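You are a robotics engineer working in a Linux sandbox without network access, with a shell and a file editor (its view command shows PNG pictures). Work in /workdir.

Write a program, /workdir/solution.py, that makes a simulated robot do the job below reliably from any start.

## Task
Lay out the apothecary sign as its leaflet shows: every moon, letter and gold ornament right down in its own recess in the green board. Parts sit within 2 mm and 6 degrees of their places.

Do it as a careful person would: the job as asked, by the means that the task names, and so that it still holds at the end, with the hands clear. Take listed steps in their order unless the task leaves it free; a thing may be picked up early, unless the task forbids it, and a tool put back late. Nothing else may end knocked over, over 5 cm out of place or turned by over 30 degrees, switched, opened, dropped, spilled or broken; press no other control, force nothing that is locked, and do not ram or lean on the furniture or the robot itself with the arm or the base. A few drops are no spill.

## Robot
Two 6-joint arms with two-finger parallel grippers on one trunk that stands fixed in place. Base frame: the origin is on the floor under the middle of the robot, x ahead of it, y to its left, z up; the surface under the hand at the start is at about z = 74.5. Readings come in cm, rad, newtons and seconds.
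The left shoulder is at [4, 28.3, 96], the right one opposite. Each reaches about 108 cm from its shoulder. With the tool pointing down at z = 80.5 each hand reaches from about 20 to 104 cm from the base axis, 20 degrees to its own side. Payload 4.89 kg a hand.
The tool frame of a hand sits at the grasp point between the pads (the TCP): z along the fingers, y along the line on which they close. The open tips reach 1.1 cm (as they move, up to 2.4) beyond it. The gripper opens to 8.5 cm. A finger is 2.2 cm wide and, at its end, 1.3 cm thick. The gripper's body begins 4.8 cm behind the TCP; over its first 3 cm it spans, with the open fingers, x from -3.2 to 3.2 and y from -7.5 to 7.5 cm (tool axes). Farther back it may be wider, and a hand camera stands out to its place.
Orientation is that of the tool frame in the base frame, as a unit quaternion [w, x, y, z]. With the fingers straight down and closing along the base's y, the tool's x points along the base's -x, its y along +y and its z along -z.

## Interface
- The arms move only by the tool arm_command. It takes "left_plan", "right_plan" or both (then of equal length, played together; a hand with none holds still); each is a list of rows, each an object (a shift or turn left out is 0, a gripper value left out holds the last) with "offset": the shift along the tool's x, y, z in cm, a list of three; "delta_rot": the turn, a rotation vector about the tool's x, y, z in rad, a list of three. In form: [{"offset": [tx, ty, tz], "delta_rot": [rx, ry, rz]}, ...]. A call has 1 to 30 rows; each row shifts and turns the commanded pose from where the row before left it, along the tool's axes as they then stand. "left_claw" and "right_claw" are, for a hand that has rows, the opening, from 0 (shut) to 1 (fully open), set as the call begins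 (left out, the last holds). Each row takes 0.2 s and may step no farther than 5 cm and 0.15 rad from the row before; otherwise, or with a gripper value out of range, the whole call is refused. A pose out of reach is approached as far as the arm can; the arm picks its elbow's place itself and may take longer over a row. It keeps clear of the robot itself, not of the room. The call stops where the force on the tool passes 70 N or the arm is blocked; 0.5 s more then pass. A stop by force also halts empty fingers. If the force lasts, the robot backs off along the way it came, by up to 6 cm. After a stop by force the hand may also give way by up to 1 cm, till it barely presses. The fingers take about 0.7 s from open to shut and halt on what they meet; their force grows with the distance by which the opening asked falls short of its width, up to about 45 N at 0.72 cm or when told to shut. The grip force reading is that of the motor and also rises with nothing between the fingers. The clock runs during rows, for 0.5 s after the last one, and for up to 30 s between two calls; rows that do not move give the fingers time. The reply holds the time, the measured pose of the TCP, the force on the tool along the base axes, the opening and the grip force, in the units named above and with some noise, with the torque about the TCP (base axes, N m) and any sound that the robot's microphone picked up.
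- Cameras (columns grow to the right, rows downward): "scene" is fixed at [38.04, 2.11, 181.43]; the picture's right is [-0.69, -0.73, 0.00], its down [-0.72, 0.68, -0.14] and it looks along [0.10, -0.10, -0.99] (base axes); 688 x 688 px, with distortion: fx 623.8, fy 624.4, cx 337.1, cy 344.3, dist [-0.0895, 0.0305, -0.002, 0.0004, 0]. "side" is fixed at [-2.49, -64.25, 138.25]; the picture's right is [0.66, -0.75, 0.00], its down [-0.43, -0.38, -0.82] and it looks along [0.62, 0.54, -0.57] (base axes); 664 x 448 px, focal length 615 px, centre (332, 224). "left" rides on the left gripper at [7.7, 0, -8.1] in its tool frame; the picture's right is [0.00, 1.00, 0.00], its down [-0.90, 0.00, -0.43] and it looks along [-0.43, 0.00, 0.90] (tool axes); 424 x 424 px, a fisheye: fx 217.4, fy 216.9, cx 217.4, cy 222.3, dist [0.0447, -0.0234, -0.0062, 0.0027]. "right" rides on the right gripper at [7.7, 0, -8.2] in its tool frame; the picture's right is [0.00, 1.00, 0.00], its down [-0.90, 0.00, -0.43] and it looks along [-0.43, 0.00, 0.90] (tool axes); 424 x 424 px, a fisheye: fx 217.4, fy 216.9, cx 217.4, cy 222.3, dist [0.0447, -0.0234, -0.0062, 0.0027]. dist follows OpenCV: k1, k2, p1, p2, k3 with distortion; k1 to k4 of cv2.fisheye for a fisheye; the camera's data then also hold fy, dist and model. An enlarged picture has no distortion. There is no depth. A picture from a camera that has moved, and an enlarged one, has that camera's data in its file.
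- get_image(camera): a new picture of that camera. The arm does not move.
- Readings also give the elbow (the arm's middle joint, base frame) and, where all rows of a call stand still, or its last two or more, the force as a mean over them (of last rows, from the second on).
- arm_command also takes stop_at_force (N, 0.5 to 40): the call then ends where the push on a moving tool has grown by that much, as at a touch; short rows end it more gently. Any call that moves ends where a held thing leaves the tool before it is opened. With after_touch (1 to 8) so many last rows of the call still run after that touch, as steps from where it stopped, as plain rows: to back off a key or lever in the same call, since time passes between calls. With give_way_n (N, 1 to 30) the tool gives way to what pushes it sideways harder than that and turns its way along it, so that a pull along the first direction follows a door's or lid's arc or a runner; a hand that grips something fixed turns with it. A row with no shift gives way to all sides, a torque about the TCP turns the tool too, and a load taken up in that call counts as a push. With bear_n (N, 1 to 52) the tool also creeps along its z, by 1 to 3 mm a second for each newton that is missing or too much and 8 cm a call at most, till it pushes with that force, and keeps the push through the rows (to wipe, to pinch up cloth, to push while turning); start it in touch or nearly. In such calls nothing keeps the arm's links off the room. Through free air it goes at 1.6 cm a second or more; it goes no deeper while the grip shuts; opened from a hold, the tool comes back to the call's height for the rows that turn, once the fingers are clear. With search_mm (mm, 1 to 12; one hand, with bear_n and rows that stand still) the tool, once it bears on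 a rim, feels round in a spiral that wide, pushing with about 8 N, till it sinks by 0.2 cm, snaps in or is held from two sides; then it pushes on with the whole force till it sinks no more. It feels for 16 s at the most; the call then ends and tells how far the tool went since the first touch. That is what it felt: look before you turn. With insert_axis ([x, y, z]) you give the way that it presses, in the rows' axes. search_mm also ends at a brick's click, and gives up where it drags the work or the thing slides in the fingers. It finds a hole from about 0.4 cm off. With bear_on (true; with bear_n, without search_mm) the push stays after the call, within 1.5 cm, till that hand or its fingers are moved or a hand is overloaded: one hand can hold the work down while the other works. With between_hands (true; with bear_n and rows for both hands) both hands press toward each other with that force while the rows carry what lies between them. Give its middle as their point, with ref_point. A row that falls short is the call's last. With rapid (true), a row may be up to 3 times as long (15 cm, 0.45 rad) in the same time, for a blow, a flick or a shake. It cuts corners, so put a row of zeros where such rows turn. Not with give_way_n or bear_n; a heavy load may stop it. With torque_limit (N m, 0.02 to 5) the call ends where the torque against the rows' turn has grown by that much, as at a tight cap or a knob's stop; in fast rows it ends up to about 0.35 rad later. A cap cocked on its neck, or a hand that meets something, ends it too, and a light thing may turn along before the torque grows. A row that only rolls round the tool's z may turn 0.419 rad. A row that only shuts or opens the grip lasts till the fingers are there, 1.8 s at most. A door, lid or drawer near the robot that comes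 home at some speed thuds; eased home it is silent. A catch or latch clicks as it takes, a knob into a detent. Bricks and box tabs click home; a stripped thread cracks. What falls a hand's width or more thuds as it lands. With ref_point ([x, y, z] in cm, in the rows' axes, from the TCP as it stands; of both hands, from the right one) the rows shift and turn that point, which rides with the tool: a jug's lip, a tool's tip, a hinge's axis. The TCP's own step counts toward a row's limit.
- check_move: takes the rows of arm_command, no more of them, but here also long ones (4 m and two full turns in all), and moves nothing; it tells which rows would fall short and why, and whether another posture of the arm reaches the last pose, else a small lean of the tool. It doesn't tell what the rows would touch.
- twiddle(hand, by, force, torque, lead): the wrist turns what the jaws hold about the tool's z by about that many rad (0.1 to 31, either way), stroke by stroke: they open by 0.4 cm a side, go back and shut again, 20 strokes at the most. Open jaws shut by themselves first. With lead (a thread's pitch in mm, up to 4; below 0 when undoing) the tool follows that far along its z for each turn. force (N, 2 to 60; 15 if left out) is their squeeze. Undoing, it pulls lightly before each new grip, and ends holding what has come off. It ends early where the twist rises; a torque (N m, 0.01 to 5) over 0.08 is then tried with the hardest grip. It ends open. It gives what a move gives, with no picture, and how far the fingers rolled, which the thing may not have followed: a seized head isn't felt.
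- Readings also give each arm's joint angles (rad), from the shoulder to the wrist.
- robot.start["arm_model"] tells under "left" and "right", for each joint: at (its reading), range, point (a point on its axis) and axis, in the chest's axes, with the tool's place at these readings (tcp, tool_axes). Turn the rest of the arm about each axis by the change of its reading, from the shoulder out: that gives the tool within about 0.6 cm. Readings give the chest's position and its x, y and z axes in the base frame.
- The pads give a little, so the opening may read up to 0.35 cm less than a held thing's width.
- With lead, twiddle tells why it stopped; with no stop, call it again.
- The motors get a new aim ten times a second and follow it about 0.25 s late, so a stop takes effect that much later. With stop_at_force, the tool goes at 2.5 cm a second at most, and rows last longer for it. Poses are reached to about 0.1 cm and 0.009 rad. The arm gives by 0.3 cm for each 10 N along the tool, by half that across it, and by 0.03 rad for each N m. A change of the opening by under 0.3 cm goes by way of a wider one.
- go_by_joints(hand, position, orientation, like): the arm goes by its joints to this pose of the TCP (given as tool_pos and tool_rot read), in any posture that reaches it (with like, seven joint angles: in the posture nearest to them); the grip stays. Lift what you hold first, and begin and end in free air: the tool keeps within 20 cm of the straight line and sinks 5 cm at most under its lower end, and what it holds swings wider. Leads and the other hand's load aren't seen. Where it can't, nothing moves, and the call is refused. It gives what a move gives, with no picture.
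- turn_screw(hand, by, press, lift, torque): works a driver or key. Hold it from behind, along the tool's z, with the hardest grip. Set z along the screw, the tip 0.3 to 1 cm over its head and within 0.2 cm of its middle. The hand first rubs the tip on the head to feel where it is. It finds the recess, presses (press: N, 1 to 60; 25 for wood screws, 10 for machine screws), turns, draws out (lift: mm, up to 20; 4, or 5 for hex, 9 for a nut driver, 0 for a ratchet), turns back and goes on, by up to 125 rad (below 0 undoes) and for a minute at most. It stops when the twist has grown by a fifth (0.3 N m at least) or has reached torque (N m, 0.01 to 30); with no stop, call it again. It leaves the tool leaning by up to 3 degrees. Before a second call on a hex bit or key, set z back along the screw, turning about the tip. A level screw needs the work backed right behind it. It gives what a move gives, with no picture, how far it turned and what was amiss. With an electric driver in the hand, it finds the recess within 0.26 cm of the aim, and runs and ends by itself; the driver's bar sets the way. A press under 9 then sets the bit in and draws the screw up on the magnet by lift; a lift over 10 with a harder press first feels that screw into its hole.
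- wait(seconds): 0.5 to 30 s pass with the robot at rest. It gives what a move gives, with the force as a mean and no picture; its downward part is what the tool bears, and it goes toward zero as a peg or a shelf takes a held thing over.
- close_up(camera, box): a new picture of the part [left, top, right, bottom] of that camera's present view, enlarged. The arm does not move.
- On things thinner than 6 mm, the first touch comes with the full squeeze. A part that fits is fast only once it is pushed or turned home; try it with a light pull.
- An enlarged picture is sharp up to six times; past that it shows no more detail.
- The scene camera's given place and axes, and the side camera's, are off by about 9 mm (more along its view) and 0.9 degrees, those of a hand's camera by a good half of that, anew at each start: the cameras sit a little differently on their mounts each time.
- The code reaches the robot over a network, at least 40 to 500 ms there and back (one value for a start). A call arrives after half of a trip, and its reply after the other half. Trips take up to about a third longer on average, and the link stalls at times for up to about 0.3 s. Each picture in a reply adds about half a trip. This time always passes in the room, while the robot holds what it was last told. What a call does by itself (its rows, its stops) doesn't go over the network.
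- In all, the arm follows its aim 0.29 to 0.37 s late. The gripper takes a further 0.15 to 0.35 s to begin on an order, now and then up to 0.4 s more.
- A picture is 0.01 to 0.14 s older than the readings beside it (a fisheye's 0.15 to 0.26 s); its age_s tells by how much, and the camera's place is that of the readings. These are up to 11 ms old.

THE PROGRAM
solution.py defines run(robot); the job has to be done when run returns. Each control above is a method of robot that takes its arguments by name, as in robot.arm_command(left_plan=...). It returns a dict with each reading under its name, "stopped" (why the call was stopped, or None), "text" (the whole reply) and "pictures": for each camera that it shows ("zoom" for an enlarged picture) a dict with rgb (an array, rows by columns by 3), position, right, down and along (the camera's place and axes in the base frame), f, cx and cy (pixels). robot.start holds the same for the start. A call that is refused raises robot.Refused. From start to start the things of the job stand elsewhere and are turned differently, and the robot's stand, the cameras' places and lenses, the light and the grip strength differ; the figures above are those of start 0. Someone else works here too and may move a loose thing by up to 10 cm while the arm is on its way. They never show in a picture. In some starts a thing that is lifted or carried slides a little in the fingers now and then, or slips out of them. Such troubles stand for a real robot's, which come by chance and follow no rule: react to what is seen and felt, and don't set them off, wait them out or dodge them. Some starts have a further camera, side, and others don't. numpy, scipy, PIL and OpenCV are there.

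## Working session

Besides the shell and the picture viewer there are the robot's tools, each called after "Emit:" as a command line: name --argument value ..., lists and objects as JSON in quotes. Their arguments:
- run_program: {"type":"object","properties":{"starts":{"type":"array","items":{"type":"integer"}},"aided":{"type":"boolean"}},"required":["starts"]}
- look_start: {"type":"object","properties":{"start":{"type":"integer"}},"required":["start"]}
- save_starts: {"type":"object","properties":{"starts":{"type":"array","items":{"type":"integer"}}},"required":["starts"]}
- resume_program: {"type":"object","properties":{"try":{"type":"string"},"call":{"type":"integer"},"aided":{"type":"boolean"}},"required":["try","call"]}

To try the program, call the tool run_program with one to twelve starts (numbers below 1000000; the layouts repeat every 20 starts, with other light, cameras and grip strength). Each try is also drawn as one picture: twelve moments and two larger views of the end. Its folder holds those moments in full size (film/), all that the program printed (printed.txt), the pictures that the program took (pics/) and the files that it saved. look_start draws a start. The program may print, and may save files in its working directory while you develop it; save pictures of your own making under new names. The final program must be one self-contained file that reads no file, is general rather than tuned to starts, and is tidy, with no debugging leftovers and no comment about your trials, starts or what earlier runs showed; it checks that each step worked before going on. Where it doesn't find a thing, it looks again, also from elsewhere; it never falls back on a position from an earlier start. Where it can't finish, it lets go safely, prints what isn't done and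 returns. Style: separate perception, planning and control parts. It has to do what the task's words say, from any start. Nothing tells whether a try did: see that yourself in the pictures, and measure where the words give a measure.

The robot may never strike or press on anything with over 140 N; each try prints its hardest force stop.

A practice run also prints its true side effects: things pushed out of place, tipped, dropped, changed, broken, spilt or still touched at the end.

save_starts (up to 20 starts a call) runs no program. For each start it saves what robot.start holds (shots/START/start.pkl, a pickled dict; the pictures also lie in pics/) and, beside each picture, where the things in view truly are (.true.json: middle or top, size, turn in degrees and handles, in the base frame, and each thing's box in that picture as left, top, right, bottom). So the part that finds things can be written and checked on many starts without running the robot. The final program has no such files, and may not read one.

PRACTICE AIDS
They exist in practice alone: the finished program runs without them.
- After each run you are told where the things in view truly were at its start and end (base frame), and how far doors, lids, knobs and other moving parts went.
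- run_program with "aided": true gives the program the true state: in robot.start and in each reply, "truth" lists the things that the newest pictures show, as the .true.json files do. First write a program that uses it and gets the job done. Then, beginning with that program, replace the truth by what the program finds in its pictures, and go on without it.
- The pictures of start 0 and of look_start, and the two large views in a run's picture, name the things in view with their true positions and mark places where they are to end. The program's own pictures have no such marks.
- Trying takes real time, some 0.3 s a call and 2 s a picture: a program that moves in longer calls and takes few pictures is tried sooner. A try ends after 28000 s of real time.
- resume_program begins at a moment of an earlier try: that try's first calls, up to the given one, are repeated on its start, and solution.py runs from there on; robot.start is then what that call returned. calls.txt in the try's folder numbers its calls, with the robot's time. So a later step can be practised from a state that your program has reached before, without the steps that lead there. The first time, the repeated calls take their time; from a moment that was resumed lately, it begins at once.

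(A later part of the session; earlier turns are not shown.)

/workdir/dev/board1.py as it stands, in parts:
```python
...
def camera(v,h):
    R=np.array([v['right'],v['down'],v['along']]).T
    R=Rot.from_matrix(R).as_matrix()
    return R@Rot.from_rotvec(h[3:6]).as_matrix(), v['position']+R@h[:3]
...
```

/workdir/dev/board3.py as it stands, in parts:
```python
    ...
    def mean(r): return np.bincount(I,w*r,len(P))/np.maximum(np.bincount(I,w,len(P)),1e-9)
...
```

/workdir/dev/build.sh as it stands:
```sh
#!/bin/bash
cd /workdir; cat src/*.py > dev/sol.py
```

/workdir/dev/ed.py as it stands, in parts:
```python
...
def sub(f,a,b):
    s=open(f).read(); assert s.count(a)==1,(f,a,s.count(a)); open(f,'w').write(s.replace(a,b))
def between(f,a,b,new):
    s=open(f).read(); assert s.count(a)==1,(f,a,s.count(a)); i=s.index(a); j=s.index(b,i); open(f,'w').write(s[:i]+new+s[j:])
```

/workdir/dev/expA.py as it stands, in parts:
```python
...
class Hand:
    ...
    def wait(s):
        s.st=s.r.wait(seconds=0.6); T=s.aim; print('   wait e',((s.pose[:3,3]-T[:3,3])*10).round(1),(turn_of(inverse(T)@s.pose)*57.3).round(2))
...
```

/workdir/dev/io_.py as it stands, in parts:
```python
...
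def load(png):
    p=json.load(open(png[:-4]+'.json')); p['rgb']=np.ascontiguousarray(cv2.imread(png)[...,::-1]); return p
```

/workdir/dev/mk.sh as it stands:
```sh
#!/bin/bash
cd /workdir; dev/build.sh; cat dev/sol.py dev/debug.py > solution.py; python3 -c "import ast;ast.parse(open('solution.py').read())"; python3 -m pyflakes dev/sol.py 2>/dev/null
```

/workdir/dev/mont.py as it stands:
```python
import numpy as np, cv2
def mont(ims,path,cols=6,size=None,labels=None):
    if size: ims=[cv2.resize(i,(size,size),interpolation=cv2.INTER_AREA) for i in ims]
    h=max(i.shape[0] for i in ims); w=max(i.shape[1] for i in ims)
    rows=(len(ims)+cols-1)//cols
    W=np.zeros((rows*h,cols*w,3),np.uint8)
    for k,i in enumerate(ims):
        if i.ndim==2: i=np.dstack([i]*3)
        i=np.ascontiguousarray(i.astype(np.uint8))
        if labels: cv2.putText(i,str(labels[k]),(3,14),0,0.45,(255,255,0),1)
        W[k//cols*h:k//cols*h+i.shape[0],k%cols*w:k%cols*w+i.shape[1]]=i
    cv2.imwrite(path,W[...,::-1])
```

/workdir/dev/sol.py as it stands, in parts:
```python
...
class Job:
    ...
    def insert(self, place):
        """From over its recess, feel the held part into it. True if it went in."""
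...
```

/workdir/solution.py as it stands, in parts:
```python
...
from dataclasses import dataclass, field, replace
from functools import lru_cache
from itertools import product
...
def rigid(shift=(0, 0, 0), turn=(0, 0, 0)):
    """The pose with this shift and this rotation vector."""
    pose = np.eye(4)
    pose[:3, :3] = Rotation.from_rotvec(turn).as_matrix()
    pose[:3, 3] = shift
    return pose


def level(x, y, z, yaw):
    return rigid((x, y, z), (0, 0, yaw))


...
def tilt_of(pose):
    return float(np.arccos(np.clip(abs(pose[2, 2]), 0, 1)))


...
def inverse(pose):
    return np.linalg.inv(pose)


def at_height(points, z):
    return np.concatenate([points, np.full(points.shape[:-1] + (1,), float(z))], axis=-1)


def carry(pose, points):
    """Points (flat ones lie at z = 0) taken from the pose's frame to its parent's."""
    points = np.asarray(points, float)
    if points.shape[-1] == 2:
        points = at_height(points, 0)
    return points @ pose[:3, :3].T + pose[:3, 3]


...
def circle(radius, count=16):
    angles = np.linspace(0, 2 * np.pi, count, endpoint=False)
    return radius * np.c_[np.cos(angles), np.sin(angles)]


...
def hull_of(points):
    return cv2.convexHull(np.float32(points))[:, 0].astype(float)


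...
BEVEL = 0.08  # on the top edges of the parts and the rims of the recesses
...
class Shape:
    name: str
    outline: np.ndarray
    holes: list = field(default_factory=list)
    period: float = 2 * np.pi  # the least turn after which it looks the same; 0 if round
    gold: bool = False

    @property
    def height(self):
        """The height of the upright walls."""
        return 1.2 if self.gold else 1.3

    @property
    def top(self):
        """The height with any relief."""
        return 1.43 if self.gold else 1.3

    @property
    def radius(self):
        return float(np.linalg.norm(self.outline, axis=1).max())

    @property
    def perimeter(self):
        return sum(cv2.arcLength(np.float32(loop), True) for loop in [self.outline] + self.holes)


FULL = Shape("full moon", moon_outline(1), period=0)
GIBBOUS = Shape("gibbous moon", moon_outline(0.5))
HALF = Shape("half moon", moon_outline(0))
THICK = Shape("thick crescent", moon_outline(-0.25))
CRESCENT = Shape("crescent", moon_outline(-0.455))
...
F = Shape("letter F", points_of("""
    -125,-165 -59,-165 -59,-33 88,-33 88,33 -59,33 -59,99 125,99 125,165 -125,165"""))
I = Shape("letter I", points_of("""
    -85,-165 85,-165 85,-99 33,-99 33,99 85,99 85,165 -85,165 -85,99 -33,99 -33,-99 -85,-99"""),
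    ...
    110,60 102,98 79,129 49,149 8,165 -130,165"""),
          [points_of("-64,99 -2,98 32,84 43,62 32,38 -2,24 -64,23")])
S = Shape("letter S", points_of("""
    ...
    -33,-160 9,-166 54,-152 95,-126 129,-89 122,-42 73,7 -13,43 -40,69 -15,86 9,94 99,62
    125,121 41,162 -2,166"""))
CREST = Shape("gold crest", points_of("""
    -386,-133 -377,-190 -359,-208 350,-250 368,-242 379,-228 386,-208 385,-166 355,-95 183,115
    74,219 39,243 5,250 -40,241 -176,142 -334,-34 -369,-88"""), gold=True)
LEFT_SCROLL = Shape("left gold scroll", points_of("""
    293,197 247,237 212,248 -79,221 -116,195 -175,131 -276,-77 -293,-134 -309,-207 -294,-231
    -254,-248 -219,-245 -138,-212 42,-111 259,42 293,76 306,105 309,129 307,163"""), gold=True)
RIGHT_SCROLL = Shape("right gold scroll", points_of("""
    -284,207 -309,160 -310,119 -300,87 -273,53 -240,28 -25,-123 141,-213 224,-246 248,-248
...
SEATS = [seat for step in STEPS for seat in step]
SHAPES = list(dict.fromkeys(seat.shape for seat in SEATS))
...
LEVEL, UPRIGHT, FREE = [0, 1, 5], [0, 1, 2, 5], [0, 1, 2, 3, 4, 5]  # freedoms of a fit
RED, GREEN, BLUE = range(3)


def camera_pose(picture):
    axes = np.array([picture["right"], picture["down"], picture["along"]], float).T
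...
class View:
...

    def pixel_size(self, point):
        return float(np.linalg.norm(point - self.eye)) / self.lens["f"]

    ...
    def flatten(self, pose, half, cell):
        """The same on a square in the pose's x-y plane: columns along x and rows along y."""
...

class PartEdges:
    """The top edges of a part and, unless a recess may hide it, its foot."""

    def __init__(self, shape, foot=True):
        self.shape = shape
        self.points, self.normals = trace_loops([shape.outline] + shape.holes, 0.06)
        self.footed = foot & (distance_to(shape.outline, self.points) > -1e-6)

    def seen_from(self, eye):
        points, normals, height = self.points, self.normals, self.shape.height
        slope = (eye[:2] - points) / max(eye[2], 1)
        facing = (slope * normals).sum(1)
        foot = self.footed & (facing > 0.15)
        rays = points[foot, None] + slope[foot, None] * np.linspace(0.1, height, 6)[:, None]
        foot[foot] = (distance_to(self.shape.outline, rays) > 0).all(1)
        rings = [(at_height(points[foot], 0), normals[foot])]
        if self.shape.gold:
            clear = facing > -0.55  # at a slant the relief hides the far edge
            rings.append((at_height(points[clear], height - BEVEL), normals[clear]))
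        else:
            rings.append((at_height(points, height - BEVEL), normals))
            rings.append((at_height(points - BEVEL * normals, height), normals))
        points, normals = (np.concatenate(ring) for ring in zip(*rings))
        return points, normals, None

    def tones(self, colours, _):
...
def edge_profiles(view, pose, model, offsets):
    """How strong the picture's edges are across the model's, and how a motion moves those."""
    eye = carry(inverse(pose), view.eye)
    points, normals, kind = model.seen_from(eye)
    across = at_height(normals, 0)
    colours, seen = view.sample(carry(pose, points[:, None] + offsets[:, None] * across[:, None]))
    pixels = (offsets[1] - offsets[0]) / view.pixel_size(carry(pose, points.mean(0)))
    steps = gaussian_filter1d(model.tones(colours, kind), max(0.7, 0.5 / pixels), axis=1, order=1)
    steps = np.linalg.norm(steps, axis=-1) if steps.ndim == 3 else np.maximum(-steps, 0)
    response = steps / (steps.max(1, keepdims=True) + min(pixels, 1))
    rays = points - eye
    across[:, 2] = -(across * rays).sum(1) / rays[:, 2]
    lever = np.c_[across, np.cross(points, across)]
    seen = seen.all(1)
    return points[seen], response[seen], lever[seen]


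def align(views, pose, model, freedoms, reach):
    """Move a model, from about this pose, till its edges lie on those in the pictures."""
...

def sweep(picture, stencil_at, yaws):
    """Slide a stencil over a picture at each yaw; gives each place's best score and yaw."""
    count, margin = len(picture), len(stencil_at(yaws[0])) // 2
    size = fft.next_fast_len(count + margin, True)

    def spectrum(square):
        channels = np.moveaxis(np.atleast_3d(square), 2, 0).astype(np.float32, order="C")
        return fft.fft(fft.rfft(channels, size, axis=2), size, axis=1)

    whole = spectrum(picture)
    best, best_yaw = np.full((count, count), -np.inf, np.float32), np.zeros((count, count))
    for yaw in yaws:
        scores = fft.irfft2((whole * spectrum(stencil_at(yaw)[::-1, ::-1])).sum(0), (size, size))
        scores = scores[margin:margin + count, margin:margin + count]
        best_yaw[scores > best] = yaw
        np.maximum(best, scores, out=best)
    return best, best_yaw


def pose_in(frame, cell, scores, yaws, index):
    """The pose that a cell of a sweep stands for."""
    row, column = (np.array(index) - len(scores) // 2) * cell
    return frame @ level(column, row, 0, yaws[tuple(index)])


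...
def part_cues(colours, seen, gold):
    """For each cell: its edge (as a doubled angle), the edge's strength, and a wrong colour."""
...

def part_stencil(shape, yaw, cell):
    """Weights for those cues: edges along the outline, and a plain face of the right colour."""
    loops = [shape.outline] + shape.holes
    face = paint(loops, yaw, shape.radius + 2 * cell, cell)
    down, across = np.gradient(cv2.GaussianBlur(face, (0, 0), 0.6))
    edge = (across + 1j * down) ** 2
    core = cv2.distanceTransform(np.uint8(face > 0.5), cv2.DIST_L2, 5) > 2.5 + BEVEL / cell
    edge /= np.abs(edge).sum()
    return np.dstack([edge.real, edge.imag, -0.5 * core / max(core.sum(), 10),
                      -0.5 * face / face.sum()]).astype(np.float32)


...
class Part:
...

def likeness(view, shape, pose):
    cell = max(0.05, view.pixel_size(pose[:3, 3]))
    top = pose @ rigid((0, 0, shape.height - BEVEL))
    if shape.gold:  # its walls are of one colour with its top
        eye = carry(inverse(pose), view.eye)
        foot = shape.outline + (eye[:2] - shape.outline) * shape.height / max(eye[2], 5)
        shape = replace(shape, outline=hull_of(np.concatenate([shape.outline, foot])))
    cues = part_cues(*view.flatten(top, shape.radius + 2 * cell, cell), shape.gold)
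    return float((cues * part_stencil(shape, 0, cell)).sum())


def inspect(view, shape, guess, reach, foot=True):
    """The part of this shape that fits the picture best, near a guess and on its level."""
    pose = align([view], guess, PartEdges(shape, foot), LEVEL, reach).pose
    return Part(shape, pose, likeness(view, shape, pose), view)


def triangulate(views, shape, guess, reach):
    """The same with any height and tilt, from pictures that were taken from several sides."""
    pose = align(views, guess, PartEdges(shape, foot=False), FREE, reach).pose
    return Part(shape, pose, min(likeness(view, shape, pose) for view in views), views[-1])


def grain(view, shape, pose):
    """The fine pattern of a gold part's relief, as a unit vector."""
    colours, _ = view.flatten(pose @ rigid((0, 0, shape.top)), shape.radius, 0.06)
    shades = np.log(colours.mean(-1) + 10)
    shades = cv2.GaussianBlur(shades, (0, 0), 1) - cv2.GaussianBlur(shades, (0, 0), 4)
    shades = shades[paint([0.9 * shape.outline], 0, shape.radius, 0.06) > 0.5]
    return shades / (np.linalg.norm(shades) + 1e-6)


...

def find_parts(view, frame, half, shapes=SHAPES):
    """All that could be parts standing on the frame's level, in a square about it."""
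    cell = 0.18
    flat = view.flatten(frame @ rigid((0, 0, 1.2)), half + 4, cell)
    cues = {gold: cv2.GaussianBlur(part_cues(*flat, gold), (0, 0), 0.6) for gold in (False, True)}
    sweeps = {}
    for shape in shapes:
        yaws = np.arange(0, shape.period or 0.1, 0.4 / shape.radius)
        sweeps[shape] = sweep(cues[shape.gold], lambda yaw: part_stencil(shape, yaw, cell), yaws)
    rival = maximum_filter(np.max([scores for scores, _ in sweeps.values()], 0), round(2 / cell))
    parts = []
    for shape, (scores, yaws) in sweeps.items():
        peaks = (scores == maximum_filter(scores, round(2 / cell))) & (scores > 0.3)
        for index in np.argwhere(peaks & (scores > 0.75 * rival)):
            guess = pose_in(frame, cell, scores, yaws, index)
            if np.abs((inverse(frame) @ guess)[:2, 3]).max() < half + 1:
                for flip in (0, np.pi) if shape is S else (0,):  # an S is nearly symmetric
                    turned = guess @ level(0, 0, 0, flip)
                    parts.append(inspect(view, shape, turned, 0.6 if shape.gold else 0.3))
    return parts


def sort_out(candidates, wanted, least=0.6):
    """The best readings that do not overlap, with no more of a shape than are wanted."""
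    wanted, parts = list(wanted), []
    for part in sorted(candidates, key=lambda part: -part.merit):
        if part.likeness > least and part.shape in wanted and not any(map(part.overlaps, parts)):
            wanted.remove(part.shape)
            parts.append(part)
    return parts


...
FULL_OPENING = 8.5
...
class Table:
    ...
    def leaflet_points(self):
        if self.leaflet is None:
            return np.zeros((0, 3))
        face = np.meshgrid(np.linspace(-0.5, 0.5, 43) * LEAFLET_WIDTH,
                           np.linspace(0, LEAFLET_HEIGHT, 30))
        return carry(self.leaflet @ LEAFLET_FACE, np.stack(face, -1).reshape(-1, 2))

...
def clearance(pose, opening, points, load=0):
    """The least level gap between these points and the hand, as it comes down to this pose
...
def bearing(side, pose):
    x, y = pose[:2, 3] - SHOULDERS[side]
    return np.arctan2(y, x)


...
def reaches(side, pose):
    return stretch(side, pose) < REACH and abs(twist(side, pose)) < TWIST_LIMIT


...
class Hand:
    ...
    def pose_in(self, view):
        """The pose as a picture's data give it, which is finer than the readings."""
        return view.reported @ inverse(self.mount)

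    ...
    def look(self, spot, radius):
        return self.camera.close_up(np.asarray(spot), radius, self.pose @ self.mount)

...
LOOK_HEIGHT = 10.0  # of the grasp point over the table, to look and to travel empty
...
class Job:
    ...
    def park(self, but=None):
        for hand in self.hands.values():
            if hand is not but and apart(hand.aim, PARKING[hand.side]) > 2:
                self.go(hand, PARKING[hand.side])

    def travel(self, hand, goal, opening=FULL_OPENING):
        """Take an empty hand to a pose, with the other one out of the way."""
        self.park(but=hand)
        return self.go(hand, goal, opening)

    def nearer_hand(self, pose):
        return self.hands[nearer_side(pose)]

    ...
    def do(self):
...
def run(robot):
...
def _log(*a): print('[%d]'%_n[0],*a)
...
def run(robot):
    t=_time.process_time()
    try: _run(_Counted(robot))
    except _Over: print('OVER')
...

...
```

View /tmp/m.png

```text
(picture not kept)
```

```bash
cd /workdir && python3 - <<'E'
import pickle,glob,numpy as np,cv2,sys
sys.path.insert(0,'dev')
s=pickle.load(open(sorted(glob.glob('shots/*/start.pkl'))[0],'rb'))
m=s['arm_model']['left']
print(m if not isinstance(m,dict) else {k:v for k,v in m.items()})
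from mont import mont
ims=[];lab=[]
for i in range(20):
    s=pickle.load(open(f'shots/{i}/start.pkl','rb'))
    p=s['pictures']; ims.append(np.asarray(p['scene']['rgb'])); lab.append(i)
mont(ims,'/tmp/m.png',5,380,lab)
E
ls dev; head -c 600 runs/015_start5/calls.txt; sed -n '930,940p' runs/015_start5/calls.txt | cut -c1-150; grep CAM runs/015_start5/printed.txt | cut -c1-120
```

```text
{'at': [0.14469, 0.31922, 0.0, 1.60012, 1.91986, 1.57097, 0.14451], 'range': [[-2.96706, 2.96706], [-1.65806, 1.95477], [0.0, 0.0], [0.03491, 2.86234], [-1.15192, 4.76475], [-2.96706, 2.96706], [-3.05433, 3.05433]], 'point': [[6.0, 42.0, 0.0], [4.01, 28.34, 0.0], [4.01, 28.34, 0.0], [19.09, 39.38, 40.35], [55.55, 34.07, 26.97], [53.72, 21.5, 26.97], [63.62, 20.06, 16.97]], 'axis': [[0.0, 0.0, -1.0], [0.1442, 0.9895, 0.0], [0.0, 0.0, 0.0], [0.1442, 0.9895, 0.0], [-0.1442, -0.9895, 0.0], [0.9895, -0.1442, 0.0006], [-0.0006, -0.0002, 1.0]], 'slides': [False, False, False, False, False, False, False], 'tcp': [63.63, 20.07, 2.77], 'tool_axes': [[-1.0, 0.0003, -0.0006], [0.0003, 1.0, 0.0002], [0.0006, 0.0002, -1.0]]}
board1.py
board2.py
board3.py
build.sh
cal0.pkl
cal1.pkl
cam.py
debug.py
drop.py
ed.py
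expA.py
expB.py
io_.py
lib0.py
mk.sh
mkdrop.sh
mont.py
odd.py
p1.py
parts1.py
parts2.py
poses5.pkl
rl.py
shapes.pkl
show.py
sol.py
t1.py
t10.py
t11.py
t12.py
t13.py
t14.py
t15.py
t16.py
t17.py
t18.py
t19.py
t2.py
t20.py
t21.py
t22.py
t23.py
t24.py
t3.py
t4.py
t5.py
t6.py
t7.py
t8.py
t9.py
thin.py
1 3.6 s arm_command
2 6.9 s arm_command
3 7.0 s get_image
4 15.6 s arm_command
5 15.7 s close_up
6 19.7 s arm_command
7 19.8 s close_up
8 21.2 s arm_command
9 24.7 s arm_command
10 24.8 s close_up
11 28.2 s arm_command
12 28.3 s close_up
13 31.3 s arm_command
14 31.4 s close_up
15 34.8 s arm_command
16 34.9 s close_up
17 39.4 s arm_command
18 44.1 s arm_command
19 48.6 s arm_command
20 48.8 s close_up
21 52.7 s arm_command
22 52.8 s close_up
23 54.2 s arm_command
24 57.7 s arm_command
25 57.8 s close_up
26 61.2 s arm_command
27 61.3 s close_up
28 64.3 s arm_command
29 64.4 s close_up
30 67.8 s930 2097.7 s arm_command
931 2097.8 s close_up
932 2103.2 s arm_command
933 2103.3 s close_up
934 2109.6 s arm_command
935 2109.7 s get_image
936 2113.7 s close_up
937 2114.6 s get_image
938 2118.9 s close_up
939 2122.2 s close_up
940 2126.2 s close_up
[34] CAM left [[0.999987, 0.002023, -0.004696, 0.316801], [-0.002016, 0.999997, 0.001657, 0.160817], [0.004699, -0.00164
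[34] CAM right [[0.999961, -0.005907, -0.006588, -0.113451], [0.005873, 0.999969, -0.005155, 0.147028], [0.006618, 0.005
[34] CAM scene [[0.999816, -0.01348, 0.013647, -0.748451], [0.013149, 0.999624, 0.024055, -0.884662], [-0.013967, -0.023
```

View /tmp/m.png

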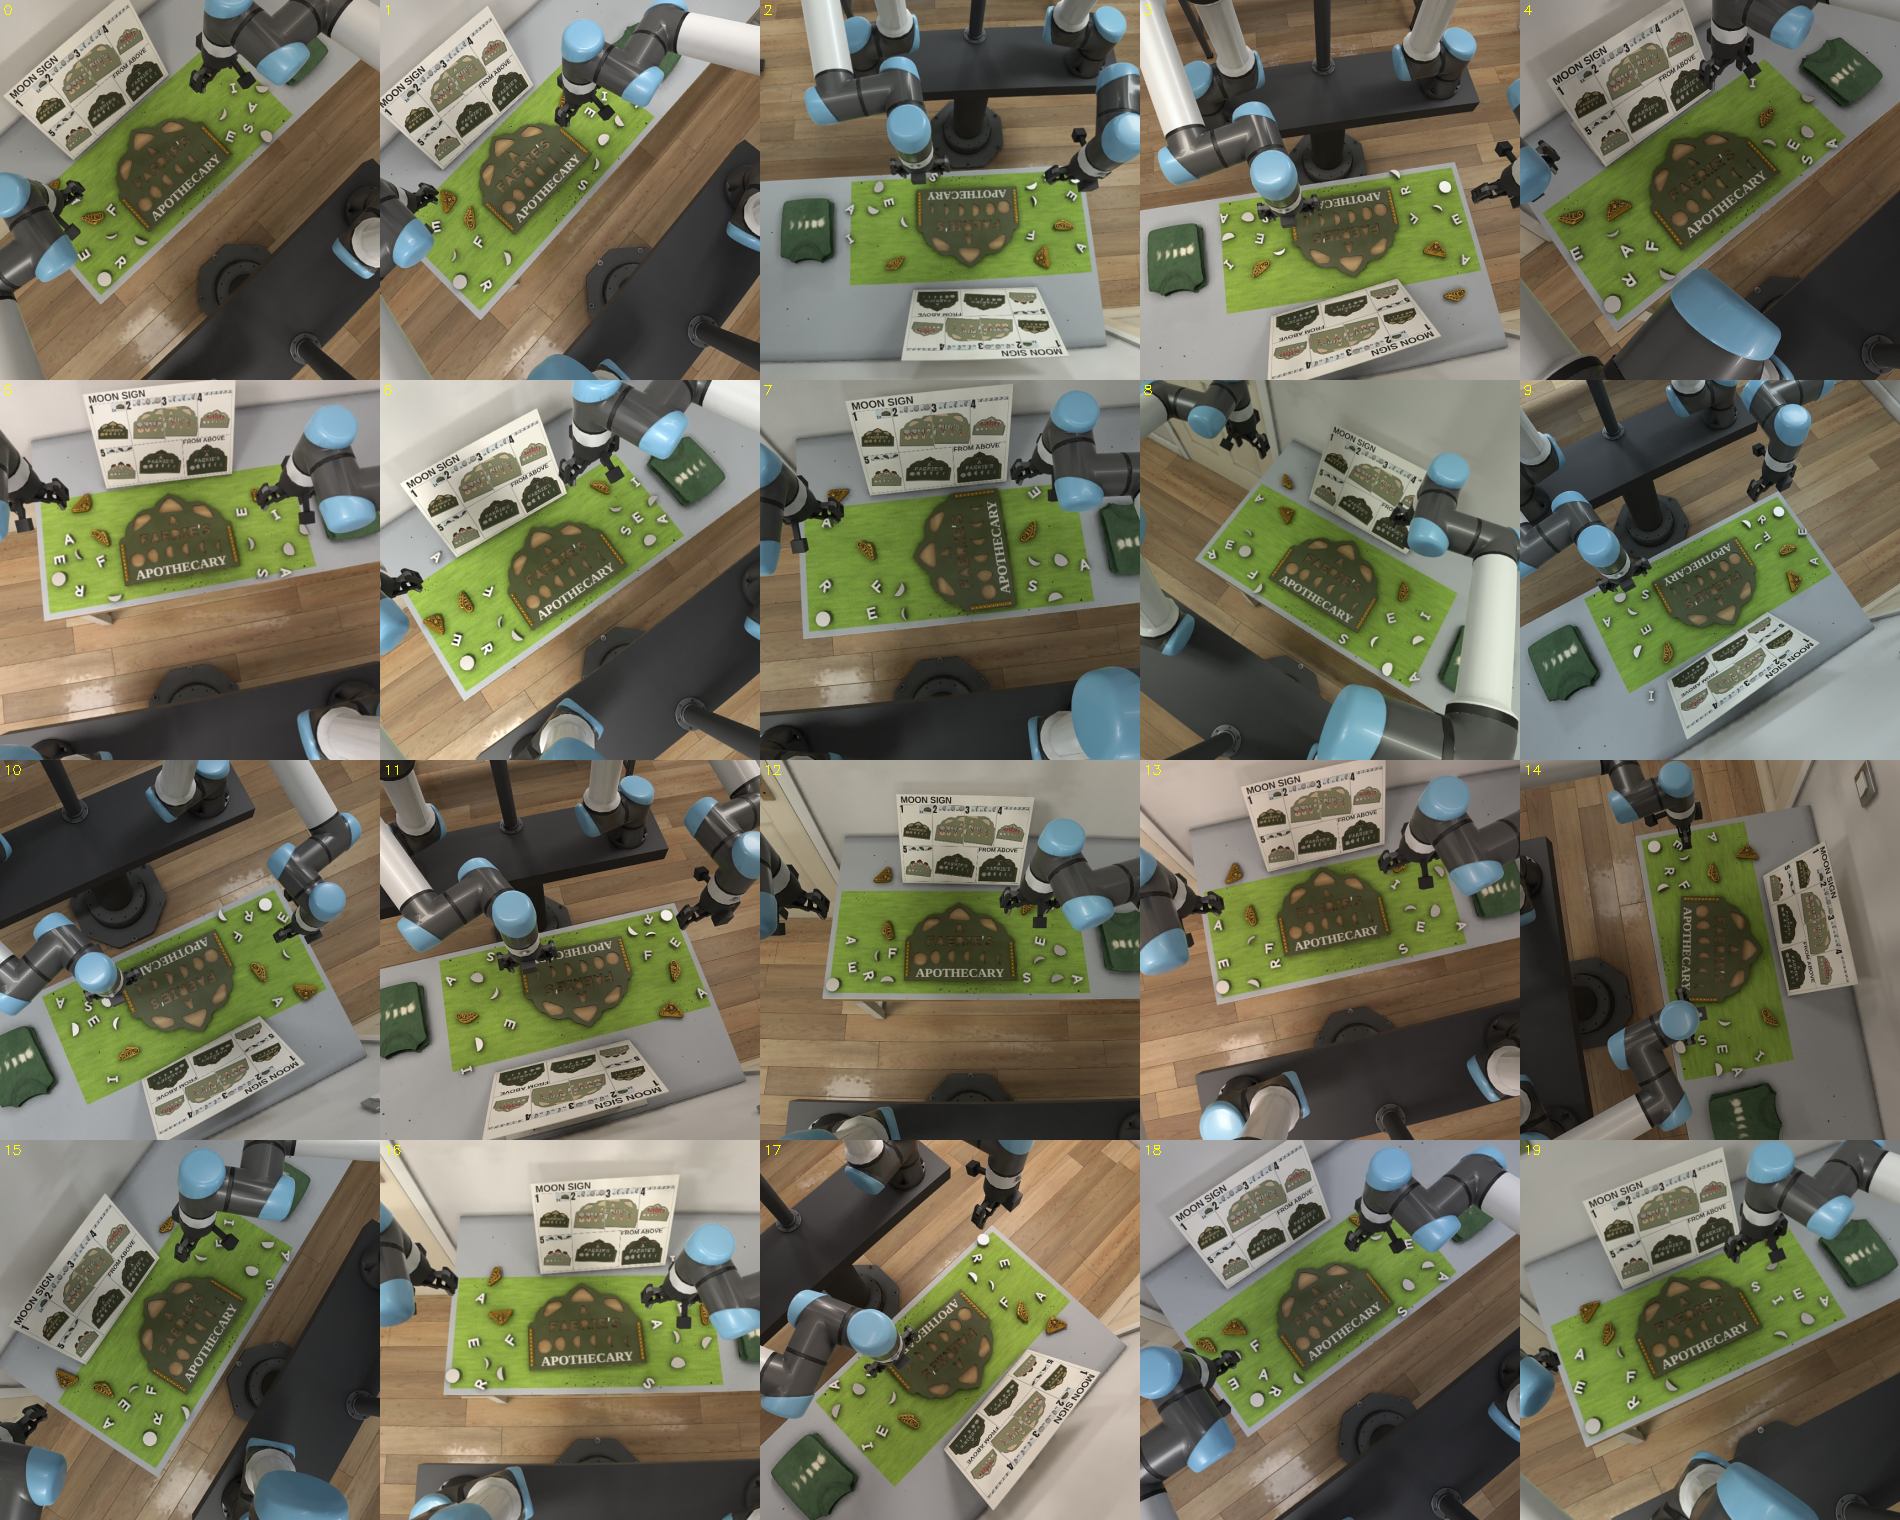

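```bash
cd /workdir && cp -r src /tmp/src_v3 && cat dev/ed.py && python3 - <<'E'
import sys
sys.path.insert(0,'dev')
from ed import *
# ---------------- kit
sub(K,'from functools import lru_cache','from functools import cached_property, lru_cache')
sub(K,'np.arccos(np.clip(abs(pose[2, 2]), 0, 1))','np.arccos(np.clip(pose[2, 2], -1, 1))')
sub(K,'''    gold: bool = False

''','''    gold: bool = False
    handed: bool = False  # whether it is another thing when it lies face down

''')
sub(K,'''    @property
    def radius(self):''','''    @cached_property
    def body(self):
        """Points that span it: its outline on the underside, then on top."""
        return np.concatenate([at_height(self.outline, z) for z in (0, self.top)])

    @cached_property
    def centre(self):
        """Its centre of mass."""
        moments = cv2.moments(np.float32(self.outline))
        return np.array([moments["m10"] / moments["m00"], moments["m01"] / moments["m00"],
                         self.height / 2])

    @cached_property
    def radius(self):''')
sub(K,'''    def perimeter(self):
        return sum(cv2.arcLength(np.float32(loop), True) for loop in [self.outline] + self.holes)
''','''    def perimeter(self):
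        return sum(cv2.arcLength(np.float32(loop), True) for loop in [self.outline] + self.holes)

    @property
    def mirror(self):
        """The reflection that exchanges its two faces."""
        return rigid((0, 0, self.height)) @ np.diag([1, 1, -1, 1])
''')
sub(K,'''125,99 125,165 -125,165"""))
I =''','''125,99 125,165 -125,165"""),
          handed=True)
I =''')
sub(K,'''32,38 -2,24 -64,23")])''','''32,38 -2,24 -64,23")], handed=True)''')
sub(K,'''125,121 41,162 -2,166"""))''','''125,121 41,162 -2,166"""), handed=True)''')
sub(K,'''-334,-34 -369,-88"""), gold=True)''','''-334,-34 -369,-88"""), gold=True, handed=True)''')
sub(K,'''309,129 307,163"""), gold=True)''','''309,129 307,163"""),
                    gold=True, handed=True)''')
sub(K,'''                     gold=True)
''','''                     gold=True, handed=True)
''')
# ---------------- see
sub(S,'''    def pixel_size(self, point):''','''    def eye_in(self, pose):
        return carry(inverse(pose), self.eye)

    def squareness(self, pose):
        """How squarely the pose's x-y plane is seen, from either side: 0 edge on, 1 head on."""
        eye = self.eye_in(pose)
        return abs(eye[2]) / np.linalg.norm(eye)

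    def pixel_size(self, point):''')
sub(S,'''class PartEdges:
    """The top edges of a part and, unless a recess may hide it, its foot."""
''','''def near_face(shape, eye):
    """The frame of a part in which the face that this eye sees is on top."""
    return np.eye(4) if eye[2] > shape.height / 2 else shape.mirror


class PartEdges:
    """The edges of a part's nearer face and, unless a recess may hide it, its foot."""
''')
sub(S,'''        points, normals, height = self.points, self.normals, self.shape.height
''','''        points, normals, height = self.points, self.normals, self.shape.height
        face = near_face(self.shape, eye)
        eye = carry(face, eye)
''')
sub(S,'''        return points, normals, None
''','''        return carry(face, points), normals, None
''')
sub(S,'''    eye = carry(inverse(pose), view.eye)
    points, normals, kind''','''    eye = view.eye_in(pose)
    points, normals, kind''')
# ---------------- find
between(F,'def sweep(','def pose_in(','''def sweep(picture, stencil_at, yaws):
    """Slide a stencil over a picture at each yaw; gives each place's best score and yaw."""
    stencils, count = [stencil_at(yaw) for yaw in yaws], len(picture)
    size = fft.next_fast_len(count + max(map(len, stencils)) // 2, True)

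    def spectrum(square):
        channels = np.moveaxis(np.atleast_3d(square), 2, 0).astype(np.float32, order="C")
        return fft.fft(fft.rfft(channels, size, axis=2), size, axis=1)

    whole = spectrum(picture)
    best, best_yaw = np.full((count, count), -np.inf, np.float32), np.zeros((count, count))
    for yaw, stencil in zip(yaws, stencils):
        scores = fft.irfft2((whole * spectrum(stencil[::-1, ::-1])).sum(0), (size, size))
        margin = len(stencil) // 2
        scores = scores[margin:margin + count, margin:margin + count]
        best_yaw[scores > best] = yaw
        np.maximum(best, scores, out=best)
    return best, best_yaw


''')
sub(F,'''def part_stencil(''','''@lru_cache(2000)
def part_stencil(''')
between(F,'def likeness(','def inspect(','''def face_of(view, shape, pose):
    """The plane of the face that a part shows to a view."""
    return pose @ near_face(shape, view.eye_in(pose)) @ rigid((0, 0, shape.height - BEVEL))


def silhouette(shape, eye):
    """The shape as it shows from over its face: gold walls are of one colour with that."""
    if not shape.gold:
        return shape
    foot = shape.outline + (eye[:2] - shape.outline) * shape.height / (eye[2] + shape.height)
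    return replace(shape, outline=hull_of(np.concatenate([shape.outline, foot])))


def likeness(view, shape, pose):
    cell = max(0.05, view.pixel_size(pose[:3, 3]))
    face = face_of(view, shape, pose)
    shape = silhouette(shape, view.eye_in(face))
    cues = part_cues(*view.flatten(face, shape.radius + 2 * cell, cell), shape.gold)
    return float((cues * part_stencil(shape, 0, cell)).sum())


''')
between(F,'def triangulate(','def grain(','''def joint_likeness(views, shape, pose):
    """The likeness in all views that see a face of the part; nil unless two of them do."""
    values = [likeness(view, shape, pose) for view in views if view.squareness(pose) > SQUARE_ENOUGH]
    return float(np.mean(values)) if len(values) > 1 else 0.0


def triangulate(views, shape, guess, reach, foot=False):
    """The same with any height and tilt, from pictures that were taken from several sides."""
    facing = [view for view in views if view.squareness(guess) > SQUARE_ENOUGH] or views
    pose = align(facing, guess, PartEdges(shape, foot), FREE, reach).pose
    return Part(shape, pose, joint_likeness(views, shape, pose), facing[-1])


''')
sub(S,'''RED, GREEN, BLUE = range(3)
''','''RED, GREEN, BLUE = range(3)
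SEARCH_CELL = 0.18  # the grain at which pictures are searched for parts
SQUARE_ENOUGH = 0.42  # the least squareness at which a face is of use
''')
between(F,'def find_parts(','def sort_out(','''def yaws_of(shape):
    return np.arange(0, shape.period or 0.1, 0.4 / shape.radius)


def find_parts(view, frame, half, shapes=SHAPES):
    """All that could be parts standing on the frame's level, in a square about it."""
    cell = SEARCH_CELL
    flat = view.flatten(frame @ rigid((0, 0, 1.2)), half + 4, cell)
    cues = {gold: cv2.GaussianBlur(part_cues(*flat, gold), (0, 0), 0.6) for gold in (False, True)}
    sweeps = {shape: sweep(cues[shape.gold], lambda yaw: part_stencil(shape, yaw, cell),
                           yaws_of(shape)) for shape in shapes}
    rival = maximum_filter(np.max([scores for scores, _ in sweeps.values()], 0), round(2 / cell))
    parts = []
    for shape, (scores, yaws) in sweeps.items():
        peaks = (scores == maximum_filter(scores, round(2 / cell))) & (scores > 0.3)
        for index in np.argwhere(peaks & (scores > 0.75 * rival)):
            guess = pose_in(frame, cell, scores, yaws, index)
            if np.abs((inverse(frame) @ guess)[:2, 3]).max() < half + 1:
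                parts += [inspect(view, shape, pose, 0.6 if shape.gold else 0.3)
                          for pose in look_alikes(shape, guess)]
    return parts


def look_alikes(shape, pose):
    return [pose, pose @ level(0, 0, 0, np.pi)] if shape is S else [pose]


def postures(shape):
    """Tilts that cover all the ways in which a part may lie, most finely on its side."""
    for tilt in np.radians([0, 20, 40, 58, 75, 90] + [105, 122, 140, 160, 180] * shape.handed):
        count = 36 if np.sin(tilt) > 0.99 else max(round(18 * np.sin(tilt)), 1)
        yield from (rigid(turn=turn) for turn in at_height(circle(tilt, count), 0))


def best_on_plane(view, shape, frame, half):
    """The score and the pose of the best match among those parallel to a frame and near it."""
    cell, face = SEARCH_CELL, face_of(view, shape, frame)
    cues = part_cues(*view.flatten(face, half + shape.radius, cell), shape.gold)

    def stencil_at(yaw):
        return part_stencil(silhouette(shape, view.eye_in(face @ level(0, 0, 0, yaw))), yaw, cell)

    rim = round(shape.radius / cell)
    scores, yaws = (values[rim:-rim, rim:-rim] for values in
                    sweep(cv2.GaussianBlur(cues, (0, 0), 0.6), stencil_at, yaws_of(shape)))
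    index = np.unravel_index(scores.argmax(), scores.shape)
    return scores[index], pose_in(frame, cell, scores, yaws, index)


def find_tumbled(views, shape, spot):
    """Readings of a part that lies near a spot in any posture, from views all round it."""
    guesses = []
    for posture in postures(shape):
        frame = rigid(spot) @ posture @ rigid((0, 0, -shape.height / 2))
        view = max(views, key=lambda view: view.squareness(frame))
        guesses.append((*best_on_plane(view, shape, frame, 2.5), view))
    readings = []
    for _, guess, view in sorted(guesses, key=lambda guess: -guess[0])[:12]:
        ray = guess[:3, 3] - view.eye
        guess = max((rigid(share * ray) @ guess for share in np.linspace(-0.08, 0.08, 13)),
                    key=lambda pose: joint_likeness(views, shape, pose))
        readings += [triangulate(views, shape, pose, 0.6, foot=shape.gold)
                     for pose in look_alikes(shape, guess)]
    return readings


def find_changes(view, before, frame, gold):
    """The spots on a level at which a fixed camera now shows something of a part's colour that
    it did not show before, outside what the view ignores."""
    cell, half = 0.25, 55
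    view.usable &= np.abs(np.log((view.rgb + 20) / (before.rgb + 20))).max(-1) > 0.15
    colours, seen = view.flatten(frame, half, cell)
    mask = np.uint8(seen & (part_cues(colours, seen, gold)[..., 3] < 0.5))
    mask = cv2.morphologyEx(mask, cv2.MORPH_OPEN, np.ones((3, 3)))
    _, _, sizes, middles = cv2.connectedComponentsWithStats(cv2.dilate(mask, np.ones((3, 3))))
    areas = sizes[:, cv2.CC_STAT_AREA] * cell ** 2
    return list(carry(frame, middles[(areas > 2) & (areas < 60)] * cell - half))


''')
E
dev/build.sh; cat > dev/resume_head.py <<'E'

# ---- resume harness: rebuilds the job's state from an earlier run's log
import re as _re
class _Fresh:
    def __init__(s,r):
        s._r=r; st=dict(r.wait(seconds=.5)); st['pictures']={c:r.get_image(camera=c)['pictures'][c] for c in ('scene','left','right')}; s.start=st
    def __getattr__(s,k): return getattr(s._r,k)
def _job(robot,empty):
    j=Job(_Fresh(robot)); t=j.table
    for k,(e,m) in _CAMS.items():
        if k=='scene': j.scene.error=np.array(e)
        else:
            h=j.hands[k]; h.camera.error=np.array(e); h.mount=np.array(m); h.bias[:]=_BIAS[k]; h.aim=h.pose
    t.board=_BOARD; t.leaflet=_LEAF; t.filled=[s for i,s in enumerate(SEATS) if i not in empty]
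    t.extent=np.array(_EXTENT,float)
    return j
E
cat > dev/mkresume.py <<'E'
# mkresume.py RUN BODYFILE : solution.py = sol + debug + state of RUN + body
import sys,re,subprocess
subprocess.run(['dev/mk.sh'])
L=open(f'runs/{sys.argv[1]}/printed.txt').read().split('\n')
C={m.group(1):(eval(m.group(2)),eval(m.group(3))) for l in L if (m:=re.match(r'\[\d+\] CAM (\w+) (\[\[.*?\]\]) (\[\[.*\]\])',l))}
B=[[float(x) for x in l.rsplit('[',1)[1].strip(' ]').split()] for l in L if '] mount' in l]
def P(l):
    x,y,z,a=map(float,re.search(r'\((\S+) (\S+) (\S+) y(\S+) t',l).groups()); return f'level({x},{y},{z},np.radians({a}))'
pl=[re.search(r'\((\S+) (\S+) ',l).groups() for l in L if 'PLAN' in l]
s=f"\n_CAMS={C}\n_BIAS={dict(left=B[0],right=B[-1])}\n_BOARD={P([l for l in L if '  board (' in l][0])}\n_LEAF={P([l for l in L if 'leaflet (' in l][1])}\n_EXTENT=hull_of(np.array({[[float(a),float(b)] for a,b in pl]}))\n"
open('solution.py','a').write(s+open('dev/resume_head.py').read()+open(sys.argv[2]).read())
E
cat > dev/r1.py <<'E'
def _run(robot):
    j=_job(robot,[5,6,16]); t=j.table
    for xy in ((66.6,19.2),(48.7,-15.2),(76,-6.5)):
        spot=level(*xy,t.height+1.5,0); h=j.nearer_hand(spot)
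        for turn,x in ((0,5),(-1.6,-9),(-0.8,-9),(0,-9),(0.8,-9),(1.6,-9)):
            p=level(*xy,t.height+LOOK_HEIGHT,bearing(h.side,spot)+turn)@rigid((x,0,0))
            ok=reaches(h.side,p) and clearance(p,FULL_OPENING,t.leaflet_points())>2
            if ok:
                j.travel(h,p); h.look(spot[:3,3],6.5)
            _log('RING',h.side,xy,turn,ok)
    j.park(); j.scene.whole()
E
python3 dev/mkresume.py 015_start5 dev/r1.py && python3 -c "import solution"
```

```text
K,S,F,P,C,J=['src/'+n+'.py' for n in ('10_kit','20_see','30_find','40_plan','50_control','60_job')]
D='dev/debug.py'
def sub(f,a,b):
    s=open(f).read(); assert s.count(a)==1,(f,a,s.count(a)); open(f,'w').write(s.replace(a,b))
def between(f,a,b,new):
    s=open(f).read(); assert s.count(a)==1,(f,a,s.count(a)); i=s.index(a); j=s.index(b,i); open(f,'w').write(s[:i]+new+s[j:])
```

Emit:
resume_program --try "015_start5" --call 936 --aided true

```text
start 5: the program ran to its end; ended at 2145 s after 46 calls; force stops 1, the hardest at 77 N; side effects: none; picture: runs/016_start5/film.png
truly, at the start (base frame, cm): recessed sign board middle [66.6, -2.5, 75.2], turned -90.0 degrees; full moon middle [58.2, 35.3, 75.1], turned -13.0 degrees; gibbous moon middle [54.9, -36.6, 75.1], turned -77.0 degrees; half moon middle [60.6, -43.0, 75.1], turned -78.0 degrees; thick crescent moon middle [49.2, 19.0, 75.1], turned -2.0 degrees; crescent moon middle [58.8, -25.4, 75.1], turned 88.0 degrees; thin crescent moon middle [64.8, 28.8, 75.1], turned -67.0 degrees; sign letter a middle [70.5, 31.1, 75.1], turned -82.0 degrees; sign letter f middle [61.5, 21.5, 75.1], turned -73.0 degrees; sign letter a middle [47.9, -34.0, 75.1], turned 173.0 degrees; sign letter e middle [64.3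, 34.5, 75.1], turned -178.0 degrees; sign letter r middle [53.4, 29.5, 75.1], turned 79.0 degrees; sign letter i middle [67.1, -35.5, 75.1], turned 108.0 degrees; sign letter e middle [69.9, -24.8, 75.1], turned -4.0 degrees; sign letter s middle [49.1, -26.8, 75.1], turned 169.0 degrees; gold scroll middle [74.1, -31.9, 75.2], turned -7.0 degrees
truly, at the end (base frame, cm): recessed sign board middle [68.8, -24.3, 75.2], turned -77.0 degrees; full moon middle [59.3, -13.2, 75.7], turned 74.0 degrees; gibbous moon middle [61.3, -20.5, 76.7], turned 86.0 degrees; half moon middle [62.3, -22.8, 75.7], turned -77.0 degrees; thick crescent moon middle [49.2, 19.0, 75.1], turned -2.0 degrees; crescent moon middle [61.1, -45.9, 75.1], turned 106.0 degrees; thin crescent moon middle [63.1, -18.7, 76.2], turned -31.0 degrees; sign letter a middle [70.5, 31.1, 75.1], turned -82.0 degrees; sign letter f middle [61.5, 21.5, 75.1], turned -73.0 degrees; sign letter a middle [47.9, -34.0, 75.1], turned 173.0 degrees; sign letter e middle [64.3, 34.5, 75.1], turned -178.0 degrees; sign letter r middle [53.4, 29.5, 75.1], turned 79.0 degrees; sign letter i middle [69.9, -43.7, 75.1], turned 104.0 degrees; sign letter e middle [74.6, -42.1, 75.1], turned -30.0 degrees; sign letter s middle [49.1, -26.8, 75.1], turned 169.0 degrees; gold scroll middle [80.0, -36.8, 75.2], turned 30.0 degrees
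e
[30] RING right (48.7, -15.2) 0.8 True
[32] RING right (48.7, -15.2) 1.6 True
[34] RING right (76, -6.5) 0 True
[36] RING right (76, -6.5) -1.6 True
[38] RING right (76, -6.5) -0.8 True
[40] RING right (76, -6.5) 0 True
[42] RING right (76, -6.5) 0.8 True
[44] RING right (76, -6.5) 1.6 True
cpu 1
...................................................................................................
...................................................................................................
...................................................................................................
...................................................................................................
...................................................................................................
...................................................................................................
...................................................................................................
...................................................................................................
...................................................................................................
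...................................................................................................
...................................................................................................
...................................................................................................
...................................................................................................
...................................................................................................
...................................................................................................
...................................................................................................
...................................................................................................
...................................................................................................
...................................................................................................
...................................................................................................
...................................................................................................
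...................................................................................................
```

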